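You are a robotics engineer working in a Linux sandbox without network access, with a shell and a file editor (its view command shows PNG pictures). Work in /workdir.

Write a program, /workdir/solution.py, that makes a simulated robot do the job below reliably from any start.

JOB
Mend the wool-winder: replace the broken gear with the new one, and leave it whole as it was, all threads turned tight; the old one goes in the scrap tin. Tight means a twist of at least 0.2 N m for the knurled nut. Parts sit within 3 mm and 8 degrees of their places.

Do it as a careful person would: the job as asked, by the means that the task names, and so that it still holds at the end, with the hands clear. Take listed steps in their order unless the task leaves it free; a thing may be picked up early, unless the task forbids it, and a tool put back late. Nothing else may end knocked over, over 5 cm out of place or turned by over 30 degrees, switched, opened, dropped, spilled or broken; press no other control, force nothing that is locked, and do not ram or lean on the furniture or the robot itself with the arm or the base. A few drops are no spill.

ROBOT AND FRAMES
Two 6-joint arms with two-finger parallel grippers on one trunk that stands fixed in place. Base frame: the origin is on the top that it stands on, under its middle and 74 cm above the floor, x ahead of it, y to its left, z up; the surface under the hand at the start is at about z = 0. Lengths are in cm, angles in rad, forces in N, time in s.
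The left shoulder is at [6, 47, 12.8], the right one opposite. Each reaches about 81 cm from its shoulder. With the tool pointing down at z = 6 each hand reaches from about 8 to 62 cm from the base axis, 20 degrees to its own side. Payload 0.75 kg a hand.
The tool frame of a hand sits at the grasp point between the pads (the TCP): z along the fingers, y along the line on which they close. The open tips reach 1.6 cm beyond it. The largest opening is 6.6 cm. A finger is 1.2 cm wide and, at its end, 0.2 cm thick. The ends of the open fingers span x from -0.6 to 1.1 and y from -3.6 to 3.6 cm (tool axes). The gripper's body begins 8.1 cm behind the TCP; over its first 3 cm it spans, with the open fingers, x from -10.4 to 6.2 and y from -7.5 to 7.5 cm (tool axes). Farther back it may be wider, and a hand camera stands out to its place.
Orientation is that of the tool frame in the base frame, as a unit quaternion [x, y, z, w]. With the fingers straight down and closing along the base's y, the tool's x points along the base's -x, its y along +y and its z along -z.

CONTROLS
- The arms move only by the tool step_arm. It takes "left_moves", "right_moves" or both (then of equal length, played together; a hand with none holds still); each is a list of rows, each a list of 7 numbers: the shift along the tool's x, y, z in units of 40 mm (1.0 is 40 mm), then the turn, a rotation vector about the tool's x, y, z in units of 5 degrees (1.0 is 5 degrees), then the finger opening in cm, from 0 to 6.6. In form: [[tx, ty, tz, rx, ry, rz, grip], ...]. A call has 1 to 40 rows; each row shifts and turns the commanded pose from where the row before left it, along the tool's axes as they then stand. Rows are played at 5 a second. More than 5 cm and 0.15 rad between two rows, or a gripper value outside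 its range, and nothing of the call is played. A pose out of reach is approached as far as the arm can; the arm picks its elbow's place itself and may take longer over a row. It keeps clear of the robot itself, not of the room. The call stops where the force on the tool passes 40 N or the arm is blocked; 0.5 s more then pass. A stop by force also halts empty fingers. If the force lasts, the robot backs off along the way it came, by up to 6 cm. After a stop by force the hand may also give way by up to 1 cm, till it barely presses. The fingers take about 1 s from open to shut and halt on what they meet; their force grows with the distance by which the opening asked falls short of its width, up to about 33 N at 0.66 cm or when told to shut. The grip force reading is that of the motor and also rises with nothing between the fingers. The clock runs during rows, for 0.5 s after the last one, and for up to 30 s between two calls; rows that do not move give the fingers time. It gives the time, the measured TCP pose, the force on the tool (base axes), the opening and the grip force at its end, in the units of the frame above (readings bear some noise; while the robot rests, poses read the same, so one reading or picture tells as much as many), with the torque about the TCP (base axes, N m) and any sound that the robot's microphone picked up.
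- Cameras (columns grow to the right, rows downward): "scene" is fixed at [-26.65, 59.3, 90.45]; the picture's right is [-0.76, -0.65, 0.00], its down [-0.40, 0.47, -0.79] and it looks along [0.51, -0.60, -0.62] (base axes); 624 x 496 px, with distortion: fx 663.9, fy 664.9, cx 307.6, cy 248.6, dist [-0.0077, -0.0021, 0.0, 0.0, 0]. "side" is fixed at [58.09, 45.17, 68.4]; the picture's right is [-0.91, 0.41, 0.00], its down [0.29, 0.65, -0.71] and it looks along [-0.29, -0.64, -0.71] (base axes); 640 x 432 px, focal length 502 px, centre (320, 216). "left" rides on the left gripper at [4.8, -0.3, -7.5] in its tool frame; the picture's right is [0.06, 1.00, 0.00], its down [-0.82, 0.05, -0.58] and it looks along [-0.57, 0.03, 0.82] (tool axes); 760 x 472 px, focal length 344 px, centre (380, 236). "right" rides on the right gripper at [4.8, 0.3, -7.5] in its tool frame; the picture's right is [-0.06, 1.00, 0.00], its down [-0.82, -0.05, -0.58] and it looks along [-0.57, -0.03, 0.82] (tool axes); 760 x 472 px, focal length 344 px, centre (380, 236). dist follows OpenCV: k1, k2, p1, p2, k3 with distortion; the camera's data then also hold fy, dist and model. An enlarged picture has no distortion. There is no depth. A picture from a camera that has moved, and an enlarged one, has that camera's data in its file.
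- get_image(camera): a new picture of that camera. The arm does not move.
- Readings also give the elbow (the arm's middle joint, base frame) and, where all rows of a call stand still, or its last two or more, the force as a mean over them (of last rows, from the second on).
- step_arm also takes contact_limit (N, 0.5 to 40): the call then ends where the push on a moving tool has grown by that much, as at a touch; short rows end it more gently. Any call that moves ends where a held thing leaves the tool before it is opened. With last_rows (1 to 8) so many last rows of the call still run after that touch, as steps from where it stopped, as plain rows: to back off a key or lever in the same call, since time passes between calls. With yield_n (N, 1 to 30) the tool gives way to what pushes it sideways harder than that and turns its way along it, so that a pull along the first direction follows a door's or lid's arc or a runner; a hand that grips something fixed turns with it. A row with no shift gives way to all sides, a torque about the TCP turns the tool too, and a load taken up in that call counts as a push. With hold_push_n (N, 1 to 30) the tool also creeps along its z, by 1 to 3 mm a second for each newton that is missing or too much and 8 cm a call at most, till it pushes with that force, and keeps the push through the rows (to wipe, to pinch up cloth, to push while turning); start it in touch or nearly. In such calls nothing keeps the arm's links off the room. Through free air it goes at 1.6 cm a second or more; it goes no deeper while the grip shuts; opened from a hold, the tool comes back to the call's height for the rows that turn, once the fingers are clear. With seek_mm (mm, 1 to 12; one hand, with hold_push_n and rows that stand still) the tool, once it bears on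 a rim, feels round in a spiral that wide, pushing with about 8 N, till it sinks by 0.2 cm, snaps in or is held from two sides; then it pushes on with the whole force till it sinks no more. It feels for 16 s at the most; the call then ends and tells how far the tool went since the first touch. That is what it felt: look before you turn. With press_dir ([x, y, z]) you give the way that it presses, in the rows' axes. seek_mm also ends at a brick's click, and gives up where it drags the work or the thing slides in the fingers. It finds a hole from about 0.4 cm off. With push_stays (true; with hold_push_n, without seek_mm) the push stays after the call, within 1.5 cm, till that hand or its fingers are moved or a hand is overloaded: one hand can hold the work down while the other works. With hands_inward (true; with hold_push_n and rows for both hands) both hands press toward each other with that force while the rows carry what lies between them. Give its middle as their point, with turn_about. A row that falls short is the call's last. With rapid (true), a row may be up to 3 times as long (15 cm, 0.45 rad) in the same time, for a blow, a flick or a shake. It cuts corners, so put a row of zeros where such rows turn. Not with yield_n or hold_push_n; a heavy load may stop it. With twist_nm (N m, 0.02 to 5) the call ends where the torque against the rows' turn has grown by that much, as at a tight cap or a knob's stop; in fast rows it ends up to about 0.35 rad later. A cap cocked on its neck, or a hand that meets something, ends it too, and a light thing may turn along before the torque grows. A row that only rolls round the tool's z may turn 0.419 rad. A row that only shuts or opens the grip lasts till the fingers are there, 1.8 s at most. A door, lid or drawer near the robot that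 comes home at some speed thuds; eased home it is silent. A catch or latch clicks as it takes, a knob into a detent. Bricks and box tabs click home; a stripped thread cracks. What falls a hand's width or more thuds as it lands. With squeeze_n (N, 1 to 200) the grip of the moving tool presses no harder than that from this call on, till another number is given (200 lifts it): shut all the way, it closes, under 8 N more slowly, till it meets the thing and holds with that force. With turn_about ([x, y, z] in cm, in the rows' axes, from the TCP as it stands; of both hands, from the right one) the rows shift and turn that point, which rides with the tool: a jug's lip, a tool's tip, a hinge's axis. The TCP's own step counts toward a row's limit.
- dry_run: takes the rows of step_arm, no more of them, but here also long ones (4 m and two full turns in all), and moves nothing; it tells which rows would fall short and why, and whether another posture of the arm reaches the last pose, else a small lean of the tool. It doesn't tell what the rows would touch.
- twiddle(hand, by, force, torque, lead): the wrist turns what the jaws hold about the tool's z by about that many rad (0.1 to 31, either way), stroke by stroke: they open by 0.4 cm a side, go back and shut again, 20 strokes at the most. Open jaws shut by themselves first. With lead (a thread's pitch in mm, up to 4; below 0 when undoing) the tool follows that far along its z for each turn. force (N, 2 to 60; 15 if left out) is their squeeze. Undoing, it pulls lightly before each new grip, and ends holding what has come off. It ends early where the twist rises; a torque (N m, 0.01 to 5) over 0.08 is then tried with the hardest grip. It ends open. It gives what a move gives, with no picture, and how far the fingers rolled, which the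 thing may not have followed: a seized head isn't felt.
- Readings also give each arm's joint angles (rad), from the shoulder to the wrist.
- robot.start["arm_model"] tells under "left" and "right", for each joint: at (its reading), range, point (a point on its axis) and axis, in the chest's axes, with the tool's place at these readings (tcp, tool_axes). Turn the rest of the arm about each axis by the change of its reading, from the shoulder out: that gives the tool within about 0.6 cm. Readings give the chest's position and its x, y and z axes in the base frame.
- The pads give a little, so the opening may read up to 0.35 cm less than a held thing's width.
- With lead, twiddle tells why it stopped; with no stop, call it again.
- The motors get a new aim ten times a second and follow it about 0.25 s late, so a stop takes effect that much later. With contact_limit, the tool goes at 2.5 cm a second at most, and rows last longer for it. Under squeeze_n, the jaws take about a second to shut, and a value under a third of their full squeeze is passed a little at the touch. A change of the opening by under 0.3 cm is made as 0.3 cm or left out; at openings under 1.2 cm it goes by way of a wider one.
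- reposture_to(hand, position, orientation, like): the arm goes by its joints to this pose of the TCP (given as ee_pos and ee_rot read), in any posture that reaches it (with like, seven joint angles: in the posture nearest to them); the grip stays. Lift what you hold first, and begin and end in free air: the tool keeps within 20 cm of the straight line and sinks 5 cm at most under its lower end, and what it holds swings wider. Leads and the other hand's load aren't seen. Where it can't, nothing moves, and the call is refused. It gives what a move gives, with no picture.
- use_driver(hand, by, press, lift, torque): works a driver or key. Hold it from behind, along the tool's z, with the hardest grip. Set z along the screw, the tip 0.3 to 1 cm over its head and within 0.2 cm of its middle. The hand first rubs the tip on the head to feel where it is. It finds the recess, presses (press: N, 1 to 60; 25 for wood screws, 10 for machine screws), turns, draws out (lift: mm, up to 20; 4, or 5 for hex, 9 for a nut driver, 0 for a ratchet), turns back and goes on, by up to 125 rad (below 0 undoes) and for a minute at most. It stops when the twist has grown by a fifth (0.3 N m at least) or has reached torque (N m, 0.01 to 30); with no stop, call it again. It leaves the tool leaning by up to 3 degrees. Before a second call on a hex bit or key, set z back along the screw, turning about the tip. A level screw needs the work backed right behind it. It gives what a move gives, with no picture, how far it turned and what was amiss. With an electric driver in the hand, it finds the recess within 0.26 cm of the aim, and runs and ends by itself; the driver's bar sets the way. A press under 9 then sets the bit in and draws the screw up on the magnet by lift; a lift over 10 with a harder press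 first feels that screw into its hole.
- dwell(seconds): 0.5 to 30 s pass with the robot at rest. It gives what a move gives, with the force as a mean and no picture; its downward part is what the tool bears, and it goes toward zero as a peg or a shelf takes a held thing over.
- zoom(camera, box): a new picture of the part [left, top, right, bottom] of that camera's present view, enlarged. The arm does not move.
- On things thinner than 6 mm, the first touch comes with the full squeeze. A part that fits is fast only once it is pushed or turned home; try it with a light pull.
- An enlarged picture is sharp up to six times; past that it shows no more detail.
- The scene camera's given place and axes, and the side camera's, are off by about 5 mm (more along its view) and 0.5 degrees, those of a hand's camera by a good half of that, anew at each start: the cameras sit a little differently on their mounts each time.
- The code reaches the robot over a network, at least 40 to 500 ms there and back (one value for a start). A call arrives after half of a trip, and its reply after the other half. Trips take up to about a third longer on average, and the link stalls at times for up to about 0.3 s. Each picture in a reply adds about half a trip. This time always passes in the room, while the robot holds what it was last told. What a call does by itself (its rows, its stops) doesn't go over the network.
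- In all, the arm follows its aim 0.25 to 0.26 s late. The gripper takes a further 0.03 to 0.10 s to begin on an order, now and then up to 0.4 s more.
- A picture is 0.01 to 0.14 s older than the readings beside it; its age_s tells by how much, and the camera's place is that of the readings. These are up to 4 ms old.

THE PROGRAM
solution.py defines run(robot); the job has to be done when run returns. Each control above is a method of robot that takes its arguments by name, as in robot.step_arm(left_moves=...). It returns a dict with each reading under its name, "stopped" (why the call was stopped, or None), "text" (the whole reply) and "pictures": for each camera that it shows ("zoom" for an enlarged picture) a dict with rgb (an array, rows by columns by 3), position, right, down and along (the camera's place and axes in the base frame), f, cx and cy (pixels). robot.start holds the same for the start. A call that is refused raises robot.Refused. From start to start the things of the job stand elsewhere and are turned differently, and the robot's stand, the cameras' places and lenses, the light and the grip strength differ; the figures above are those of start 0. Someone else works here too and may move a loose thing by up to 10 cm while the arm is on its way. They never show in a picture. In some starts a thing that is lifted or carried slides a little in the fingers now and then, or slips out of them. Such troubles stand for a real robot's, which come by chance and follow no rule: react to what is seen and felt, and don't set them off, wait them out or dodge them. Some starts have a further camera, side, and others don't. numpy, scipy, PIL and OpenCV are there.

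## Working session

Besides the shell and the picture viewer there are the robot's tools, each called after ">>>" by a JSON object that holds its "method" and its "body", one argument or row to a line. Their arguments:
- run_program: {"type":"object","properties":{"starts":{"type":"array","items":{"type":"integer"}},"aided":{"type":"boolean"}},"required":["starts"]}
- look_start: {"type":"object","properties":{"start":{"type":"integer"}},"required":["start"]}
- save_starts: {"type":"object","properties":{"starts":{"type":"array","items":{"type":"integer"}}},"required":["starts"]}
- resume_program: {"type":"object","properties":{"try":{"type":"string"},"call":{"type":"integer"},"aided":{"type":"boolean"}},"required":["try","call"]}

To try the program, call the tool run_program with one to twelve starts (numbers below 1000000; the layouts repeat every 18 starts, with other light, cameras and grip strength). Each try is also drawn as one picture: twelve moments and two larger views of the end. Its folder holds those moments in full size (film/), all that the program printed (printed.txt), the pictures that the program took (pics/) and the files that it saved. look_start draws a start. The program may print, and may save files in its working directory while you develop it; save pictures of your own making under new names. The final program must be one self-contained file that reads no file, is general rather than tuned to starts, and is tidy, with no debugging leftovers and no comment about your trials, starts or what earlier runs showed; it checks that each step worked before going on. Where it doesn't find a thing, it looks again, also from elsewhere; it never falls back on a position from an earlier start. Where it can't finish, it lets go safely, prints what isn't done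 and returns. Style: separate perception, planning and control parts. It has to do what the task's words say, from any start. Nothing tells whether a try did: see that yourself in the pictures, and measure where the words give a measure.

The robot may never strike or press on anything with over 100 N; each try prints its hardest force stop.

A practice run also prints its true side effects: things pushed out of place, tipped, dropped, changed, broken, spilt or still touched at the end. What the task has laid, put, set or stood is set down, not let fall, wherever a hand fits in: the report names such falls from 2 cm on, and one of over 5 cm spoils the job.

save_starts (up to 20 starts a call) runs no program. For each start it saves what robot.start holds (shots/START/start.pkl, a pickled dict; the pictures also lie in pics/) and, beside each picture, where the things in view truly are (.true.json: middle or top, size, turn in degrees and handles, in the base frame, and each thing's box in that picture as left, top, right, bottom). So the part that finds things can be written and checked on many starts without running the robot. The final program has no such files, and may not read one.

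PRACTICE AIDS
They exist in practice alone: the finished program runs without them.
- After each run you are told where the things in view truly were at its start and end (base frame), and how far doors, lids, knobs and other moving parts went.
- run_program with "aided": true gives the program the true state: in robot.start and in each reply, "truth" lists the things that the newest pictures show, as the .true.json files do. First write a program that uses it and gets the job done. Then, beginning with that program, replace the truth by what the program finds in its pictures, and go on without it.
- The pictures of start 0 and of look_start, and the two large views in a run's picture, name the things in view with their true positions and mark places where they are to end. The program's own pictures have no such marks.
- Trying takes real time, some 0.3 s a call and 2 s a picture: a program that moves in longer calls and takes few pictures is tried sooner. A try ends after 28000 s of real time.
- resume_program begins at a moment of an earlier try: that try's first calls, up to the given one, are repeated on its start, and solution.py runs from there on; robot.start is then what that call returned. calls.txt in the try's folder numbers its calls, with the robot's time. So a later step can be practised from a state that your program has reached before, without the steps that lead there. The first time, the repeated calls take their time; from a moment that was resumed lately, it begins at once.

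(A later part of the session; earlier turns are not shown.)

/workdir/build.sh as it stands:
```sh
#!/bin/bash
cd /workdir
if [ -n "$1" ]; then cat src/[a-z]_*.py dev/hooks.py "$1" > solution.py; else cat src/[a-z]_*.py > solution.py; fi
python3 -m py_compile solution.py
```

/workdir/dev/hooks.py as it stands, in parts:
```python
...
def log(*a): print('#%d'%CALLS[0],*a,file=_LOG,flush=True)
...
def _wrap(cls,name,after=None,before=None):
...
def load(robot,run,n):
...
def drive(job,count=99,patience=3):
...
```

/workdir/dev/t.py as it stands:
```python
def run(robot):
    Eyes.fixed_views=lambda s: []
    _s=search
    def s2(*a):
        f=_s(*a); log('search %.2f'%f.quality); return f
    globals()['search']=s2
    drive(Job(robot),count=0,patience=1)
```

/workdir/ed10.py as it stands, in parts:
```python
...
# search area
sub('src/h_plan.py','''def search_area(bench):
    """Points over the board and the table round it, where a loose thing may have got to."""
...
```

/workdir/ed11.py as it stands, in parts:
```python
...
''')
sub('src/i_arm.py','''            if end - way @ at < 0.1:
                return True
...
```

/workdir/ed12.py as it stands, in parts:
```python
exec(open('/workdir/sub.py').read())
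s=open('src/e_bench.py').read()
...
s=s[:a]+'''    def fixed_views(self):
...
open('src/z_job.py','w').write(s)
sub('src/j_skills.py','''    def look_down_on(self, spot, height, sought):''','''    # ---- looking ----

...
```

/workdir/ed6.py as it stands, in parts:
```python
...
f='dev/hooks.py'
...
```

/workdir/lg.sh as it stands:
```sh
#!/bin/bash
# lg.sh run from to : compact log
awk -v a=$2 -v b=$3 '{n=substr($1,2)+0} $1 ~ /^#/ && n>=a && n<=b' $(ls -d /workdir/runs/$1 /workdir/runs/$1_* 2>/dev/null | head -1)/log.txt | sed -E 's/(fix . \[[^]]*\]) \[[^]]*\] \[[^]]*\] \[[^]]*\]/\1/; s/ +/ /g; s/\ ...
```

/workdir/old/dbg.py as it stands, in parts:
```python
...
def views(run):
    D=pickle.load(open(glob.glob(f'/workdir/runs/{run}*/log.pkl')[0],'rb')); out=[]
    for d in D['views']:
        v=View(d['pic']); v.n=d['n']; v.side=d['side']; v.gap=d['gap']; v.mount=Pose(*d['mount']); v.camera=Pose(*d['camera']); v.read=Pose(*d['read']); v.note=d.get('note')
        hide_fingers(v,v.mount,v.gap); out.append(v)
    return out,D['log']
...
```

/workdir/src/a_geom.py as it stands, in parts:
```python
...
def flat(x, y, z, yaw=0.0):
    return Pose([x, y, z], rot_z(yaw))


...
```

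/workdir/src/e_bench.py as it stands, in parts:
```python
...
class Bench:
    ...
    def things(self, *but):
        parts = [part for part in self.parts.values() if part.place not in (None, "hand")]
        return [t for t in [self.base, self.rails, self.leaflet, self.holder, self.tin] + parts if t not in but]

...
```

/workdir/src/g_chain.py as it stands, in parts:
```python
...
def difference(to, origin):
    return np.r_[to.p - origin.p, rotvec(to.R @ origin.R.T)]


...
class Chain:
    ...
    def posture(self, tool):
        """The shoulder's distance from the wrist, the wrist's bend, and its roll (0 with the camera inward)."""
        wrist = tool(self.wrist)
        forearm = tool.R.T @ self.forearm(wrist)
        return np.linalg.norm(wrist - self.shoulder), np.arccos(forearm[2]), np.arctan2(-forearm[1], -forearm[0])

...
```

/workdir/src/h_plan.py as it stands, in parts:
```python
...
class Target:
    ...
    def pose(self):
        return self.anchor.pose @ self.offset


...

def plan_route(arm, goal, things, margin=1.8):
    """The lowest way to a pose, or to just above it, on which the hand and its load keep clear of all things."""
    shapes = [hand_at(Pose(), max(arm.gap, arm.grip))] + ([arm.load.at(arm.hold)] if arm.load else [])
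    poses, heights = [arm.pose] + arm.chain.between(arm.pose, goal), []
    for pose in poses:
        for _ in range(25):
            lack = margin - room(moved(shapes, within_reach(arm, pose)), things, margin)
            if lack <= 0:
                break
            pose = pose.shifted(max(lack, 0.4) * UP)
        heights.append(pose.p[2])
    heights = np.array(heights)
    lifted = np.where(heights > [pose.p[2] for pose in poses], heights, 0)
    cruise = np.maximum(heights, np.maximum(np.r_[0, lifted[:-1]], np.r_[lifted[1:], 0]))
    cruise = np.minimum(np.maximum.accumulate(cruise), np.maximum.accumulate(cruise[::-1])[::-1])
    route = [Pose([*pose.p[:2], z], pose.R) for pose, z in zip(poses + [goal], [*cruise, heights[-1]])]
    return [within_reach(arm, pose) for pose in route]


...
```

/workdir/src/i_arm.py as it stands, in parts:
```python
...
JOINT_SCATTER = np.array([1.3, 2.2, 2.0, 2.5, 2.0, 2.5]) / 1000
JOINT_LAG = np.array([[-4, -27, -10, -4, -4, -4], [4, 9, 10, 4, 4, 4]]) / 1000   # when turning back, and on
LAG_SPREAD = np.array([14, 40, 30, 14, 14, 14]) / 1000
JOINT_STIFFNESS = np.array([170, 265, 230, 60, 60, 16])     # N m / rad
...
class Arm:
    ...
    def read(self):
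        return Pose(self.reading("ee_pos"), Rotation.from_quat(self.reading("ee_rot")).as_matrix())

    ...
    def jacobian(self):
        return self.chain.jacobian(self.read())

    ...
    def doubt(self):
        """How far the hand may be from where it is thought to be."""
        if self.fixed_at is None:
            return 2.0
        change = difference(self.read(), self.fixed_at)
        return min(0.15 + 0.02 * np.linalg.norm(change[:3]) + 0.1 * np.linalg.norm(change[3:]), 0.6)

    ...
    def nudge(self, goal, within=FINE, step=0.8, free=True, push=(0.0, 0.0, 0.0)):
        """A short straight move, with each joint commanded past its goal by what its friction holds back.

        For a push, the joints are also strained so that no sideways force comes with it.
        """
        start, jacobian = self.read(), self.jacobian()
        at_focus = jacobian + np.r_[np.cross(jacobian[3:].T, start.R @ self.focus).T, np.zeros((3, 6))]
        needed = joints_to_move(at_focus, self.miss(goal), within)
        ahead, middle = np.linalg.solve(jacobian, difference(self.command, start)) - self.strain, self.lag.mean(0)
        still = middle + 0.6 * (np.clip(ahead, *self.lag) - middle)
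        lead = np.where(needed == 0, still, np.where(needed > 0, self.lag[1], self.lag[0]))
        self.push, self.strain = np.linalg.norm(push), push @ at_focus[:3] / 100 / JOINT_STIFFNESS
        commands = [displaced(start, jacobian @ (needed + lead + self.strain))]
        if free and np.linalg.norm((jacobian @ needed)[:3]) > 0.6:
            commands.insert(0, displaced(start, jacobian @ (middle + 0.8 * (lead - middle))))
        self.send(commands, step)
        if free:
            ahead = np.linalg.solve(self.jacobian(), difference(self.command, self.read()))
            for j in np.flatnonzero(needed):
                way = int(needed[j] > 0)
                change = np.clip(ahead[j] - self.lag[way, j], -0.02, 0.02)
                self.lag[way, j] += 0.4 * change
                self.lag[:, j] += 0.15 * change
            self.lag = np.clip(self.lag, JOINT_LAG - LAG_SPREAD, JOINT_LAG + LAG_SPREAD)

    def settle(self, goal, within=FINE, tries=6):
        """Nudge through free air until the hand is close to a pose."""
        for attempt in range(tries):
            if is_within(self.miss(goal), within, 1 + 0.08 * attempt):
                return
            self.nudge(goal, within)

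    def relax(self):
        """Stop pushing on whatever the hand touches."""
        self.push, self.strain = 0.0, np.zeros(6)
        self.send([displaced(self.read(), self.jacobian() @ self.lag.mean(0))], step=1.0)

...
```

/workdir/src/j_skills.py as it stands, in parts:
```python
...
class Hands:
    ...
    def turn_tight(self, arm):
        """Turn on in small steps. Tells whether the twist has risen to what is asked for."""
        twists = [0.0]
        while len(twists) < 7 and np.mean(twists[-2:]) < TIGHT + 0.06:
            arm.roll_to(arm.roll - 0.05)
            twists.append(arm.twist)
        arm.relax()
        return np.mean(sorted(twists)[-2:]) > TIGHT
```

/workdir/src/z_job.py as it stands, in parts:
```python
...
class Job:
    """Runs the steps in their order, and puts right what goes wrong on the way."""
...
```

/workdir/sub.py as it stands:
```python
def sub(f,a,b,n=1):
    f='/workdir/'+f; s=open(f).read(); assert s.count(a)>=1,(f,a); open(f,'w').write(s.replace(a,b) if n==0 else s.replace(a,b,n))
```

```bash
cd /workdir && python3 - <<'EOF'
import pickle,glob
for r in ['035_start9003','035_start9030']+[x.split('/')[-1] for x in sorted(glob.glob('runs/030*'))]:
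    out=[]
    for d in pickle.load(open(f'runs/{r}/views.pkl','rb'))[:8]:
        out+=[(d['n'],t['yaw']) for t in d['truth'] if t['name']=='winding cone']
    print(r,out)
EOF
```

```text
035_start9003 [(6, -85.0), (9, -85.0), (12, -85.0), (15, -85.0), (18, -87.0), (21, -87.0)]
035_start9030 [(6, -84.0), (8, -84.0), (11, -84.0), (13, -84.0), (15, -84.0)]
030_start1 [(7, -89.0), (10, -89.0), (12, -89.0), (14, -89.0), (16, -89.0), (23, -89.0), (29, -89.0), (38, -89.0)]
030_start10 [(7, -95.0), (10, -95.0), (12, -95.0), (14, -95.0), (16, -95.0), (18, -95.0), (25, -95.0), (31, -95.0)]
030_start11 [(7, -88.0), (10, -88.0), (12, -88.0), (14, -88.0), (16, -88.0), (21, -88.0), (26, -88.0), (34, -89.0)]
030_start14 [(7, -93.0), (10, -93.0), (12, -93.0), (14, -93.0), (16, -93.0), (18, -93.0), (25, -93.0), (33, -93.0)]
030_start2 [(7, -99.0), (10, -99.0), (12, -99.0), (14, -99.0), (16, -99.0), (22, -99.0), (28, -99.0), (37, -99.0)]
030_start3 [(7, -85.0), (10, -85.0), (12, -85.0), (14, -85.0), (17, -85.0), (21, -85.0), (27, -85.0), (37, -85.0)]
030_start4 [(7, -99.0), (10, -99.0), (12, -99.0), (14, -99.0), (16, -99.0), (22, -99.0), (29, -99.0), (37, -99.0)]
030_start5 [(7, -74.0), (10, -74.0), (12, -74.0), (14, -74.0), (16, -74.0), (21, -74.0), (28, -74.0), (36, -74.0)]
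030_start6 [(7, -96.0), (10, -96.0), (12, -96.0), (14, -96.0), (16, -96.0), (18, -96.0), (24, -96.0), (33, -96.0)]
030_start7 [(7, -94.0), (10, -94.0), (12, -94.0), (14, -94.0), (16, -94.0), (19, -94.0), (25, -94.0), (32, -95.0)]
030_start8 [(7, -94.0), (10, -94.0), (12, -94.0), (14, -94.0), (16, -94.0), (19, -94.0), (26, -94.0), (34, -102.0)]
030_start9 [(7, -79.0), (10, -79.0), (12, -79.0), (14, -79.0), (16, -79.0), (18, -79.0), (25, -79.0), (36, -79.0)]
```

```bash
cd /workdir && python3 - <<'EOF'
exec(open('/workdir/sub.py').read())
sub('src/h_plan.py','''def plan_route(arm, goal, things, margin=1.8):
    """The lowest way to a pose, or to just above it, on which the hand and its load keep clear of all things."""
''','''def plan_route(arm, goal, things):
    """The lowest way to a pose, or to just above it, on which the hand and its load keep clear of all things.

    The margin grows with the reach, since a stretched arm sags more.
    """
''')
sub('src/h_plan.py','''    for pose in poses:
        for _ in range(25):
''','''    for pose in poses:
        margin = max(1.7, 0.04 * np.linalg.norm(pose.p - arm.chain.shoulder)) + arm.doubt()
        for _ in range(25):
''')
EOF
echo 'def run(robot): drive(Job(robot),patience=8)' > dev/t.py && ./build.sh dev/t.py
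```

```text
(no output)
```

>>> {"method": "run_program", "body": {
  "starts": [9030,9007],
  "aided": true
}}

```text
start 9030: the program ran to its end; ended at 1644 s after 1387 calls; force stops 0; side effects: none; picture: runs/036_start9030/film.png
truly, at the start (base frame, cm): winder base middle [29.9, -3.2, 3.5], turned -84.0 degrees; large gear middle [29.2, 3.9, 5.3], turned -84.0 degrees; small gear middle [30.2, -6.4, 5.3], turned -84.0 degrees; new gear middle [37.4, -24.5, 1.5], turned 130.0 degrees; bridge plate middle [29.9, -3.3, 4.6], turned -84.0 degrees; yarn guide middle [31.1, -15.4, 7.3], turned -84.0 degrees; winding cone middle [30.2, -6.4, 11.2], turned -84.0 degrees; knurled nut middle [28.8, 8.8, 5.6], turned -84.0 degrees; knurled nut middle [30.7, -11.3, 5.6], turned -84.0 degrees; push-on crank middle [29.0, 5.9, 8.5], turned -84.0 degrees; push-on turntable middle [30.2, -6.4, 8.7], turned -84.0 degrees; broken gear middle [29.9, -2.1, 3.3], turned -73.0 degrees; scrap tin top [45.1, 18.8, 1.3], turned -88.0 degrees; scrap tin middle [45.1, 18.8, 2.3], turned -88.0 degrees; winder board middle [45.3, -3.7, 1.7], turned -88.0 degrees; winder leaflet middle [61.2, -3.2, 14.2], turned -88.0 degrees
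truly, at the end (base frame, cm): winder base middle [29.8, -3.0, 3.5], turned -84.0 degrees; large gear middle [29.1, 4.0, 5.3], turned -84.0 degrees; small gear middle [30.1, -6.2, 5.3], turned -84.0 degrees; new gear middle [29.7, -2.0, 3.3], turned 176.0 degrees; bridge plate middle [29.8, -3.1, 4.6], turned -84.0 degrees; yarn guide middle [31.1, -15.2, 7.3], turned -77.0 degrees; winding cone middle [27.4, -25.6, 4.4], turned -85.0 degrees; knurled nut middle [28.5, 8.9, 5.6], turned -59.0 degrees; knurled nut middle [30.6, -11.1, 5.6], turned -22.0 degrees; push-on crank middle [28.8, 6.0, 8.5], turned -84.0 degrees; push-on turntable middle [30.1, -6.2, 8.7], turned -85.0 degrees; broken gear middle [45.3, 18.7, 1.9], turned -21.0 degrees; scrap tin top [45.1, 18.8, 1.3], turned -88.0 degrees; small t-shirt middle [31.1, 48.9, 3.2], its own corners (two of the hem, then the upper outer ends) [[23.2, 48.5, 0.1], [30.4, 49.3, 0.1], [36.0, 39.1, 0.1], [25.6, 56.6, 0.1]], the middle of its top edge [39.5, 46.7, 0.5], 20% lying open; winder board middle [45.3, -3.7, 1.7], turned -88.0 degrees; salon towel middle [29.1, -57.4, 3.1], its own corners [[23.9, -46.5, 0.3], [31.6, -58.4, 0.3], [25.6, -67.9, 0.3], [33.1, -49.4, 1.2]], 18% lying open
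Trouble: the hand does not come to rest where it should.
Trouble: the hand does not come to rest where it should.
Trouble: the hand does not come to rest where it should.
Trouble: the hand does not come to rest where it should.
Trouble: the hand does not come to rest where it should.
Trouble: the hand does not come to rest where it should.
Trouble: the hand does not come to rest where it should.
Trouble: the hand does not come to rest where it should.
Trouble: the hand does not come to rest where it should.
ended at [('cone', 'seat')] KeyboardInterrupt()
calls 1387 recoveries 9

start 9007: the program ran to its end; ended at 1197 s after 1026 calls; force stops 0; side effects: none; picture: runs/036_start9007/film.png
truly, at the start (base frame, cm): winder base middle [30.5, -12.4, 3.5], turned -94.0 degrees; large gear middle [31.0, -5.3, 5.3], turned -94.0 degrees; small gear middle [30.2, -15.5, 5.3], turned -94.0 degrees; new gear middle [42.4, -16.2, 1.5], turned -3.0 degrees; bridge plate middle [30.5, -12.5, 4.6], turned -94.0 degrees; yarn guide middle [29.5, -24.6, 7.3], turned -94.0 degrees; winding cone middle [30.2, -15.5, 11.2], turned -94.0 degrees; knurled nut middle [31.4, -0.4, 5.6], turned -94.0 degrees; knurled nut middle [29.8, -20.4, 5.6], turned -94.0 degrees; push-on crank middle [31.2, -3.3, 8.5], turned -94.0 degrees; push-on turntable middle [30.2, -15.5, 8.7], turned -94.0 degrees; broken gear middle [30.6, -11.3, 3.3], turned -83.0 degrees; scrap tin top [47.1, 10.1, 1.3], turned -91.0 degrees; scrap tin middle [47.1, 10.1, 2.3], turned -91.0 degrees; winder board middle [46.4, -12.4, 1.7], turned -91.0 degrees; winder leaflet middle [62.3, -12.6, 14.2], turned -91.0 degrees
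truly, at the end (base frame, cm): winder base middle [29.7, -12.5, 3.5], turned -93.0 degrees; large gear middle [30.0, -5.5, 5.3], turned -87.0 degrees; small gear middle [29.6, -15.7, 5.3], turned -90.0 degrees; new gear middle [29.8, -11.5, 3.3], turned 26.0 degrees; bridge plate middle [29.8, -12.7, 4.6], turned -93.0 degrees; yarn guide middle [29.2, -24.9, 7.3], turned -100.0 degrees; winding cone middle [29.7, -15.8, 11.2], turned -76.0 degrees; knurled nut middle [30.3, -0.6, 5.6], turned -68.0 degrees; knurled nut middle [29.3, -20.6, 5.6], turned -10.0 degrees; push-on crank middle [30.2, -3.5, 8.5], turned -94.0 degrees; push-on turntable middle [29.6, -15.7, 8.7], turned 82.0 degrees; broken gear middle [46.8, 10.1, 1.9], turned -68.0 degrees; scrap tin top [47.2, 10.1, 1.3], turned -91.0 degrees; small t-shirt middle [31.1, 38.9, 3.2], its own corners (two of the hem, then the upper outer ends) [[23.2, 38.5, 0.1], [30.4, 39.3, 0.1], [36.0, 29.1, 0.1], [25.6, 46.6, 0.1]], the middle of its top edge [39.5, 36.7, 0.5], 20% lying open; salon towel middle [29.1, -67.4, 3.1], its own corners [[23.9, -56.5, 0.3], [31.6, -68.4, 0.3], [25.6, -77.9, 0.3], [33.1, -59.4, 1.2]], 18% lying open; folded t-shirt middle [59.9, 45.5, 3.7], turned -89.0 degrees
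Trouble: a thing has been moved.
Trouble: stopped in row 1 (right hand): the held thing left the tool; the commanded pose is now the measured one.
finished
calls 1026 recoveries 2
```

```bash
cd /workdir; n=$(grep "STEP ('cone', 'seat')" runs/036_start9030/log.txt | cut -d' ' -f1 | tr -d '#'); ./lg.sh 036_start9030 $n $((n+75)) 200
```

```text
#956 fix l [0.92/375 0.93/313 0.77/57] 
#956 on_seat turntable True [0.99/82] h 0.09 est-true [-0.06 0.01 0.09] true_in_W [3.21 -0.04 8.7 ] yaw -0/-1 tilt 0/0
#956 == checkpoint ('turntable', 'seat') time 1186.2 cpu 107 mem 169
#956 STEP ('cone', 'seat')
#956 take cone from board right pitch 0 -> seat [29.55 -5.97 7.7 ] 
#957 travel l [30. 40. 23.] top 23.0 miss [0.31 -0.4 0.14] t 1191.0
#958 travel r [26.88 -25.14 11.53] top 22.9 miss [0.27 -0.29 0.63] t 1193.2
#959 locate cone 0.96 [1.00/172] [26.84 -25.45 0.91] est-true [-0.13 0.09 -0.01] true_in_W [22.41 -4.83 4.4 ] yaw -49/-50 tilt 0/0
#965 settle 6 [0.07 0.2 0.2 ] 1.7deg
#966 locate cone 0.96 [1.00/172] [26.81 -25.49 0.89] est-true [-0.09 0.06 -0.02] true_in_W [22.41 -4.83 4.4 ] yaw -49/-50 tilt 0/0
#972 settle 6 [0.01 0.01 0.01] 2.1deg
#973 locate cone 0.96 [1.00/172] [26.8 -25.48 0.89] est-true [-0.1 0.06 -0.03] true_in_W [22.41 -4.83 4.4 ] yaw -49/-50 tilt 0/0
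#979 settle 6 [-0.02 0.02 0.01] 2.0deg
#980 locate cone 0.96 [1.00/172] [26.81 -25.48 0.89] est-true [-0.1 0.07 -0.03] true_in_W [22.41 -4.83 4.4 ] yaw -49/-50 tilt 0/0
#986 settle 6 [-0.03 0.05 0. ] 2.0deg
#987 locate cone 0.96 [1.00/172] [26.81 -25.47 0.89] est-true [-0.11 0.06 -0.03] true_in_W [22.41 -4.83 4.4 ] yaw -49/-50 tilt 0/0
#993 settle 6 [-0.02 0.04 0. ] 2.1deg
#994 locate cone 0.96 [1.00/172] [26.81 -25.47 0.88] est-true [-0.11 0.06 -0.03] true_in_W [22.41 -4.83 4.4 ] yaw -49/-50 tilt 0/0
#1000 settle 6 [-0.02 0.04 0. ] 2.1deg
#1000 TROUBLE in line_up the hand does not come to rest where it should []
#1000 RECOVER () {'set_down': False}
#1000 == checkpoint recover time 1225.5 cpu 107 mem 169
#1002 travel r [27.06 -25.36 16.76] top 16.8 miss [0.22 -0.15 -0.5 ] t 1227.6
#1002 take cone from board right pitch 0 -> seat [29.55 -5.97 7.7 ] 
#1003 travel r [27.01 -25.26 11.36] top 16.3 miss [0.42 -0.06 0.95] t 1229.2
#1004 locate cone 0.96 [1.00/172] [26.82 -25.46 0.89] est-true [-0.12 0.07 -0.02] true_in_W [22.41 -4.83 4.4 ] yaw -49/-50 tilt 0/0
#1010 settle 6 [-0.06 -0. 0.05] 2.1deg
#1011 locate cone 0.96 [1.00/172] [26.83 -25.49 0.91] est-true [-0.09 0.08 -0. ] true_in_W [22.41 -4.83 4.4 ] yaw -49/-50 tilt 0/0
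#1017 settle 6 [-0.02 0.07 0.06] 2.1deg
#1018 locate cone 0.96 [1.00/172] [26.84 -25.47 0.92] est-true [-0.1 0.1 0. ] true_in_W [22.41 -4.83 4.4 ] yaw -49/-50 tilt 0/0
#1024 settle 6 [-0. 0.05 0.07] 1.9deg
#1025 locate cone 0.96 [1.00/172] [26.84 -25.47 0.92] est-true [-0.11 0.09 0. ] true_in_W [22.41 -4.83 4.4 ] yaw -49/-50 tilt 0/0
#1031 settle 6 [-0. 0.06 0.08] 1.9deg
```

```bash
cd /workdir && grep -n "" runs/036_start9030/calls.txt | sed -n '957,975p' | cut -c1-400; ls runs/036_start9030 | tr '\n' ' '; grep -c settle runs/036_start9030/log.txt; grep -h "settle 6" runs/036_start9030/log.txt | awk '{print $1,$NF}' | tr '\n' ' ' | cut -c1-900
```

```text
957:957 1191.0 s step_arm
958:958 1193.2 s step_arm
959:959 1193.3 s get_image
960:960 1194.8 s step_arm
961:961 1196.0 s step_arm
962:962 1196.8 s step_arm
963:963 1197.9 s step_arm
964:964 1199.1 s step_arm
965:965 1200.1 s step_arm
966:966 1200.2 s get_image
967:967 1201.3 s step_arm
968:968 1202.3 s step_arm
969:969 1203.1 s step_arm
970:970 1203.9 s step_arm
971:971 1204.7 s step_arm
972:972 1205.5 s step_arm
973:973 1205.6 s get_image
974:974 1206.5 s step_arm
975:975 1207.3 s step_arm
calls.txt film film.png log.txt pics printed.txt solution.py state_1000.pkl state_103.pkl state_1045.pkl state_1090.pkl state_1135.pkl state_1180.pkl state_1225.pkl state_1342.pkl state_1387.pkl state_14.pkl state_160.pkl state_219.pkl state_300.pkl state_377.pkl state_410.pkl state_459.pkl state_48.pkl state_499.pkl state_540.pkl state_568.pkl state_629.pkl state_690.pkl state_752.pkl state_818.pkl state_864.pkl state_916.pkl state_956.pkl views.pkl 142
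#74 1.4deg #81 1.4deg #596 0.1deg #611 0.4deg #765 1.0deg #790 1.3deg #797 1.4deg #804 1.3deg #811 1.1deg #818 1.4deg #834 1.6deg #841 1.5deg #848 1.2deg #877 0.1deg #965 1.7deg #972 2.1deg #979 2.0deg #986 2.0deg #993 2.1deg #1000 2.1deg #1010 2.1deg #1017 2.1deg #1024 1.9deg #1031 1.9deg #1038 1.9deg #1045 1.9deg #1055 1.8deg #1062 1.8deg #1069 1.8deg #1076 1.8deg #1083 1.8deg #1090 1.8deg #1100 1.9deg #1107 2.0deg #1114 2.0deg #1121 2.0deg #1128 2.0deg #1135 2.0deg #1145 2.1deg #1152 2.1deg #1159 2.1deg #1166 2.1deg #1173 2.1deg #1180 2.1deg #1190 2.2deg #1197 1.9deg #1204 1.9deg #1211 1.9deg #1218 1.9deg #1225 1.9deg #1235 1.8deg #1242 1.8deg #1249 1.8deg #1256 1.8deg #1263 1.8deg #1307 1.9deg #1314 1.9deg #1321 1.9deg #1328 1.9deg #1335 1.9deg #1342 1.9deg #1352 1.8deg #1359 1.8deg #1366 1.8deg #1373 1.8deg #1380 1.8deg #1387 1.8deg 
```

```bash
cd /workdir && cat > st.py <<'EOF'
exec(open('/workdir/dbg.py').read()); exec(open('/workdir/src/z_job.py').read())
def state(run,n=None):
    d=sorted(glob.glob(f'/workdir/runs/{run}*'))[0]
    if n is None: n=max(int(f.split('_')[-1][:-4]) for f in glob.glob(d+'/state_*.pkl'))
    class U(pickle.Unpickler):
        def persistent_load(self,k): return None if k=='@link' else globals()[k]
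    return U(open(f'{d}/state_{n}.pkl','rb')).load()
EOF
python3 - <<'EOF'
exec(open('/workdir/st.py').read())
for n in (48,103,219,459,690,818,956,1000,1387):
    a=state('036_start9030',n).arms[1]; print(n,(a.lag*1000).round().astype(int).tolist(),'posture',np.round(a.chain.posture(a.command),2))
for r in sorted(glob.glob('/workdir/runs/027*'))+['036_start9007']:
    j=state(r.split('/')[-1]); print(r.split('/')[-1],[(a.lag*1000).round().astype(int).tolist() for a in j.arms])
EOF
```

```text
48 [[-3, -27, -11, -3, -2, -4], [4, 9, 7, 6, 4, 5]] posture [35.05  1.11 -0.04]
103 [[-3, -35, -10, -13, -10, -1], [4, 4, 10, 4, 4, 6]] posture [51.84  1.42 -0.01]
219 [[-3, -33, -11, -16, -3, 10], [4, 10, 8, -5, 6, 16]] posture [39.5   1.57  0.56]
459 [[-4, -36, -10, -16, -4, 3], [6, 6, 12, 3, 5, 16]] posture [39.46  1.57  0.56]
690 [[-1, -39, -8, -2, -10, 2], [4, 3, 20, 10, -1, 6]] posture [39.24  1.56  0.57]
818 [[1, -28, -4, -9, -2, 10], [6, 11, 29, 3, 7, 18]] posture [44.63  1.24  0.73]
956 [[2, -33, -9, -7, -6, 10], [6, 13, 19, 3, 3, 18]] posture [39.41  1.57  0.57]
1000 [[10, -29, -6, -12, 4, 10], [18, 8, 13, 2, 8, 18]] posture [34.34  1.1  -0.04]
1387 [[8, -28, -7, -12, 5, 10], [17, 4, 9, 2, 14, 18]] posture [34.66  1.11 -0.07]
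027_start1 [[[-2, -50, 6, -17, -13, -5], [4, -1, 12, -10, -1, 3]], [[-4, -31, -12, -9, -6, 7], [4, 4, 10, 0, 3, 17]]]
027_start11 [[[-4, -61, 6, -16, -15, -4], [4, -1, 20, -9, -10, 5]], [[-5, -25, -12, -10, -5, 10], [4, 9, 8, -1, 9, 18]]]
027_start14 [[[-3, -38, -5, -9, -13, -3], [4, -1, 14, -2, 1, 6]], [[0, -27, -9, -5, -6, 2], [6, 16, 4, 3, 2, 12]]]
027_start15 [[[-3, -33, -10, -10, -2, -10], [4, 8, 2, -2, 8, 8]], [[-9, -31, -10, -10, -9, 10], [0, 16, 12, 4, 2, 18]]]
027_start16 [[[-3, -48, -2, -8, -16, -1], [3, -5, 20, -5, -9, 5]], [[-3, -28, -13, -6, -4, 10], [4, 18, 5, 7, 1, 18]]]
027_start17 [[[-4, -56, -5, -12, -17, -1], [2, 2, 21, 3, -5, 8]], [[-6, -27, -5, -8, -7, 10], [2, 6, 11, 2, 2, 18]]]
027_start2 [[[-5, -39, -4, -12, -6, 1], [2, 4, 8, -7, 2, 6]], [[-5, -47, -10, -2, 2, 10], [4, 13, 13, 6, 13, 18]]]
027_start4 [[[-3, -43, -9, -15, -4, -2], [5, 6, 4, -6, 2, 5]], [[-7, -24, -14, -7, -4, 10], [0, 13, 7, 7, 4, 18]]]
027_start6 [[[-3, -40, 1, -9, -6, 1], [5, -1, 11, 0, -6, 6]], [[-8, -32, -8, -9, -11, 10], [-3, 13, 12, 8, 3, 16]]]
027_start7 [[[-4, -28, -11, -1, 6, -5], [3, 15, 9, 10, 6, 1]], [[-2, -38, -8, 3, -7, -9], [6, 4, 16, 7, 6, 2]]]
027_start8 [[[-4, -30, -11, -6, -5, -3], [4, 11, 7, 3, 3, 6]], [[1, -24, -7, -12, -6, -4], [5, 14, 8, 9, 4, 2]]]
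027_start9 [[[-5, -52, -6, -14, -4, 2], [2, 1, 11, -3, -1, 4]], [[-3, -29, -13, -7, 3, -5], [4, 19, 2, 12, 7, 6]]]
036_start9007 [[[-4, -50, -4, -18, -13, -3], [3, 0, 13, -10, -2, 6]], [[-5, -30, -9, -10, -3, 10], [2, 7, 7, 0, 3, 18]]]
```

```bash
cd /workdir && grep '!!' runs/036_start9030/log.txt | cut -c1-260; ./lg.sh 036_start9030 745 790 150 | grep -v -E "fix|on_seat"; ./lg.sh 036_start9030 60 82 150 | grep -v -E "fix|on_seat|load"
```

```text
#139    !! step_arm {} | None | heard: pop
#200    !! step_arm {} | None | heard: pop
#684    !! step_arm {'twist_nm': 0.1} | stopped in row 10 (left hand): the torque grew by the amount asked; the commanded pose is now the measured one | 
#745    !! step_arm {'twist_nm': 0.1} | stopped in row 10 (right hand): the torque grew by the amount asked; the commanded pose is now the measured one | 
#911    !! step_arm {} | None | heard: snap
#952    !! step_arm {} | None | heard: snap
#745 !! step_arm {'twist_nm': 0.1} | stopped in row 10 (right hand): the torque grew by the amount asked;  | 
#745 roll 1.58 True lag 0.000 twist -0.34 [0.9 1.8 0.3] 2.45 32.9
#746 roll 1.58 False lag 0.055 twist 0.20 [-1.8 -4.2 -0.8] 2.45 33.2
#747 roll 1.54 False lag 0.064 twist 0.31 [-2.2 -2.6 -0.2] 2.45 33.0
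#748 roll 1.50 False lag 0.069 twist 0.41 [-0.9 -2.4 0.6] 2.45 32.7
#750 grip 3.6 3.64 0.0 [2.7 2.3 -2. ]
#751 slide r 1.68 True 1 moved [0.04 0.35 2.3 ] push 0 F [0.7 0.6 -7.1] gap 3.64
#752 == checkpoint ("guide's nut", 'tight') time 992.0 cpu 96 mem 169
#752 STEP ('guide', 'seat')
#752 take guide from holder right pitch 0 -> seat [30.52 -15.04 3. ] 
#753 travel r [47.09 -22.82 13.75] top 14.3 miss [0.19 0.6 0.7 ] t 996.8
#754 locate guide 0.57 [0.55/34 0.67/50 0.04/5 0.00/0 [45.63 -23.2 1.51] est-true [-0.31 -0.27 0.2 ] true_in_W [22.31 14.79 5.6 ] yaw -64/-63 tilt 5/0
#758 settle 4 [-0.05 -0.05 0. ] 1.1deg
#759 locate guide 0.71 [0.72/46 0.81/62 0.40/33 0.03/ [45.77 -23.16 1.34] est-true [-0.34 -0.13 0.03] true_in_W [22.31 14.79 5.6 ] yaw -64/-63 tilt 5/
#765 settle 6 [-0.04 -0.08 -0.09] 1.0deg
#766 locate guide 0.70 [0.69/44 0.79/60 0.33/27 0.05/ [45.83 -23.15 1.22] est-true [-0.35 -0.08 -0.09] true_in_W [22.31 14.79 5.6 ] yaw -64/-63 tilt 5
#769 slide r -2.37 True 3 moved [-0.05 0.06 -2.31] push 0 F [-11. -5.8 -2.4] gap 3.35
#770 locate guide 0.78 [0.89/56] [45.87 -23.16 1.17] est-true [-0.34 -0.05 -0.15] true_in_W [22.31 14.79 5.6 ] yaw -64/-63 tilt 4/0
#773 settle 3 [-0.01 -0.08 0.1 ] 0.7deg
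#774 grip 0.0 1.66 33.1 [-11.9 -6.2 -0.9]
#776 slide r 2.77 True 2 moved [1.18 0.85 3.4 ] push 0 F [-11. -6.5 -4.6] gap 1.62
#777 load [0.76/37 0.90/44] hold [0.75 -0.16 8.2 ] d [0. 0. 0.] gap 1.62
#777 put guide seat
#778 travel r [30.42 -14.59 15.5 ] top 15.9 miss [0.25 0.1 -0.48] t 1023.0
#779 load [0.96/46] hold [0.78 -0.16 8.16] d [0.03 -0. -0.04] gap 1.62
#783 settle 4 [-0.19 -0.05 -0.32] 1.3deg
#784 load [0.88/45 0.94/46 0.96/54] hold [1.04 -0.12 8.12] d [0.29 0.04 -0.08] gap 1.62
#790 settle 6 [-0.18 -0.02 -0.45] 1.3deg
#63 slide r 2.60 True 4 moved [0.25 0.34 2.73] push 0 F [-1.3 -2.1 -5.8] gap 1.66
#64 put guide holder
#65 travel r [46.29 -22.39 14.44] top 16.0 miss [-0.13 0.04 0.74] t 94.3
#66 locate holder 0.91 [0.47/34 0.99/90 0.15/15 0.27/ [46.32 -23.12 0.92] 
#67 settle 1 [-0. -0.09 0.01] 0.6deg
#68 locate holder 0.81 [0.92/58] [46.28 -23.13 0.88] 
#74 settle 6 [0.04 -0.11 0.12] 1.4deg
#75 locate holder 0.88 [1.00/60] [46.32 -23.11 0.9 ] 
#81 settle 6 [-0.01 -0.08 0.06] 1.4deg
#82 locate holder 0.89 [1.00/63] [46.29 -23.1 0.9 ] 
```

```bash
cd /workdir && python3 - <<'EOF'
exec(open('/workdir/sub.py').read())
sub('src/j_skills.py','''            twists.append(arm.twist)
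        arm.relax()
''','''            twists.append(arm.twist)
''')
sub('src/i_arm.py','''        if free:
            ahead = np.linalg.solve(self.jacobian(), difference(self.command, self.read()))
            for j in np.flatnonzero(needed):
                way = int(needed[j] > 0)
                change = np.clip(ahead[j] - self.lag[way, j], -0.02, 0.02)
                self.lag[way, j] += 0.4 * change
                self.lag[:, j] += 0.15 * change
            self.lag = np.clip(self.lag, JOINT_LAG - LAG_SPREAD, JOINT_LAG + LAG_SPREAD)
''','''        if free:
            self.learn_lag(needed)

    def learn_lag(self, turns):
        """Note how far the joints trail their command after turns through free air.

        The last joint bears no weight. If it seems to trail much, it is the idea of the commanded pose that is off.
        """
        ahead = np.linalg.solve(self.jacobian(), difference(self.command, self.read()))
        for j in np.flatnonzero(turns[:5]):
            way = int(turns[j] > 0)
            change = np.clip(ahead[j] - self.lag[way, j], -0.02, 0.02)
            self.lag[way, j] += 0.4 * change
            self.lag[:, j] += 0.15 * change
        self.lag = np.clip(self.lag, JOINT_LAG - LAG_SPREAD, JOINT_LAG + LAG_SPREAD)
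        self.command = self.command @ flat(0, 0, 0, np.clip(ahead[5], *self.lag[:, 5]) - ahead[5])
''')
sub('src/i_arm.py','LAG_SPREAD = np.array([14, 40, 30, 14, 14, 14]) / 1000','LAG_SPREAD = np.array([20, 40, 30, 25, 25, 0]) / 1000')
sub('src/i_arm.py','[[-4, -27, -10, -4, -4, -4], [4, 9, 10, 4, 4, 4]]','[[-4, -27, -10, -4, -4, -5], [4, 9, 10, 4, 4, 5]]')
sub('dev/hooks.py',"_Z={}\n","""_Z={}
def _ll(s,t):
    a=np.linalg.solve(s.jacobian(),difference(s.command,s.read()))
    if abs(a[5])>.012: log('      ROLLDRIFT',s.side,(a*1000).round(),'roll %.2f'%s.roll,(t*1000).round())
_wrap(Arm,'learn_lag',None,_ll)
""")
EOF
cat > dev/t.py <<'EOF'
def run(robot): drive(load(robot,'036_start9030',690) if robot.start['time']>1 else Job(robot),patience=3)
EOF
./build.sh dev/t.py
```

```text
(no output)
```

>>> {"method": "resume_program", "body": {
  "try": "036_start9030",
  "call": 690,
  "aided": true
}}

```text
start 9030: the program ran to its end; ended at 1210 s after 277 calls; force stops 0; side effects: none; picture: runs/037_start9030/film.png
truly, at the start (base frame, cm): winder base middle [29.9, -3.2, 3.5], turned -84.0 degrees; large gear middle [29.2, 3.9, 5.3], turned -84.0 degrees; small gear middle [30.2, -6.4, 5.3], turned -84.0 degrees; new gear middle [37.4, -24.5, 1.5], turned 130.0 degrees; bridge plate middle [29.9, -3.3, 4.6], turned -84.0 degrees; yarn guide middle [31.1, -15.4, 7.3], turned -84.0 degrees; winding cone middle [30.2, -6.4, 11.2], turned -84.0 degrees; knurled nut middle [28.8, 8.8, 5.6], turned -84.0 degrees; knurled nut middle [30.7, -11.3, 5.6], turned -84.0 degrees; push-on crank middle [29.0, 5.9, 8.5], turned -84.0 degrees; push-on turntable middle [30.2, -6.4, 8.7], turned -84.0 degrees; broken gear middle [29.9, -2.1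, 3.3], turned -73.0 degrees; scrap tin top [45.1, 18.8, 1.3], turned -88.0 degrees; scrap tin middle [45.1, 18.8, 2.3], turned -88.0 degrees; winder board middle [45.3, -3.7, 1.7], turned -88.0 degrees; winder leaflet middle [61.2, -3.2, 14.2], turned -88.0 degrees
truly, at the end (base frame, cm): winder base middle [29.7, -3.1, 3.5], turned -84.0 degrees; large gear middle [29.0, 4.0, 5.3], turned -84.0 degrees; small gear middle [29.9, -6.2, 5.3], turned -85.0 degrees; new gear middle [29.6, -2.0, 3.3], turned 176.0 degrees; bridge plate middle [29.7, -3.2, 4.6], turned -84.0 degrees; yarn guide middle [30.9, -15.3, 7.3], turned -81.0 degrees; winding cone middle [29.9, -6.3, 11.2], turned -84.0 degrees; knurled nut middle [28.5, 8.9, 5.6], turned -59.0 degrees; knurled nut middle [30.4, -11.1, 5.6], turned -20.0 degrees; push-on crank middle [28.8, 6.0, 8.5], turned -85.0 degrees; push-on turntable middle [29.9, -6.2, 8.7], turned -85.0 degrees; broken gear middle [45.3, 18.7, 1.9], turned -21.0 degrees; scrap tin top [45.1, 18.8, 1.3], turned -88.0 degrees; small t-shirt middle [31.1, 48.9, 3.2], its own corners (two of the hem, then the upper outer ends) [[23.2, 48.5, 0.1], [30.4, 49.3, 0.1], [36.0, 39.1, 0.1], [25.6, 56.6, 0.1]], the middle of its top edge [39.5, 46.7, 0.5], 20% lying open; salon towel middle [29.1, -57.4, 3.1], its own corners [[23.9, -46.5, 0.3], [31.6, -58.4, 0.3], [25.6, -67.9, 0.3], [33.1, -49.4, 1.2]], 18% lying open; scrap tin middle [45.1, 18.8, 2.3], turned -88.0 degrees
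finished
calls 967 recoveries 0
```

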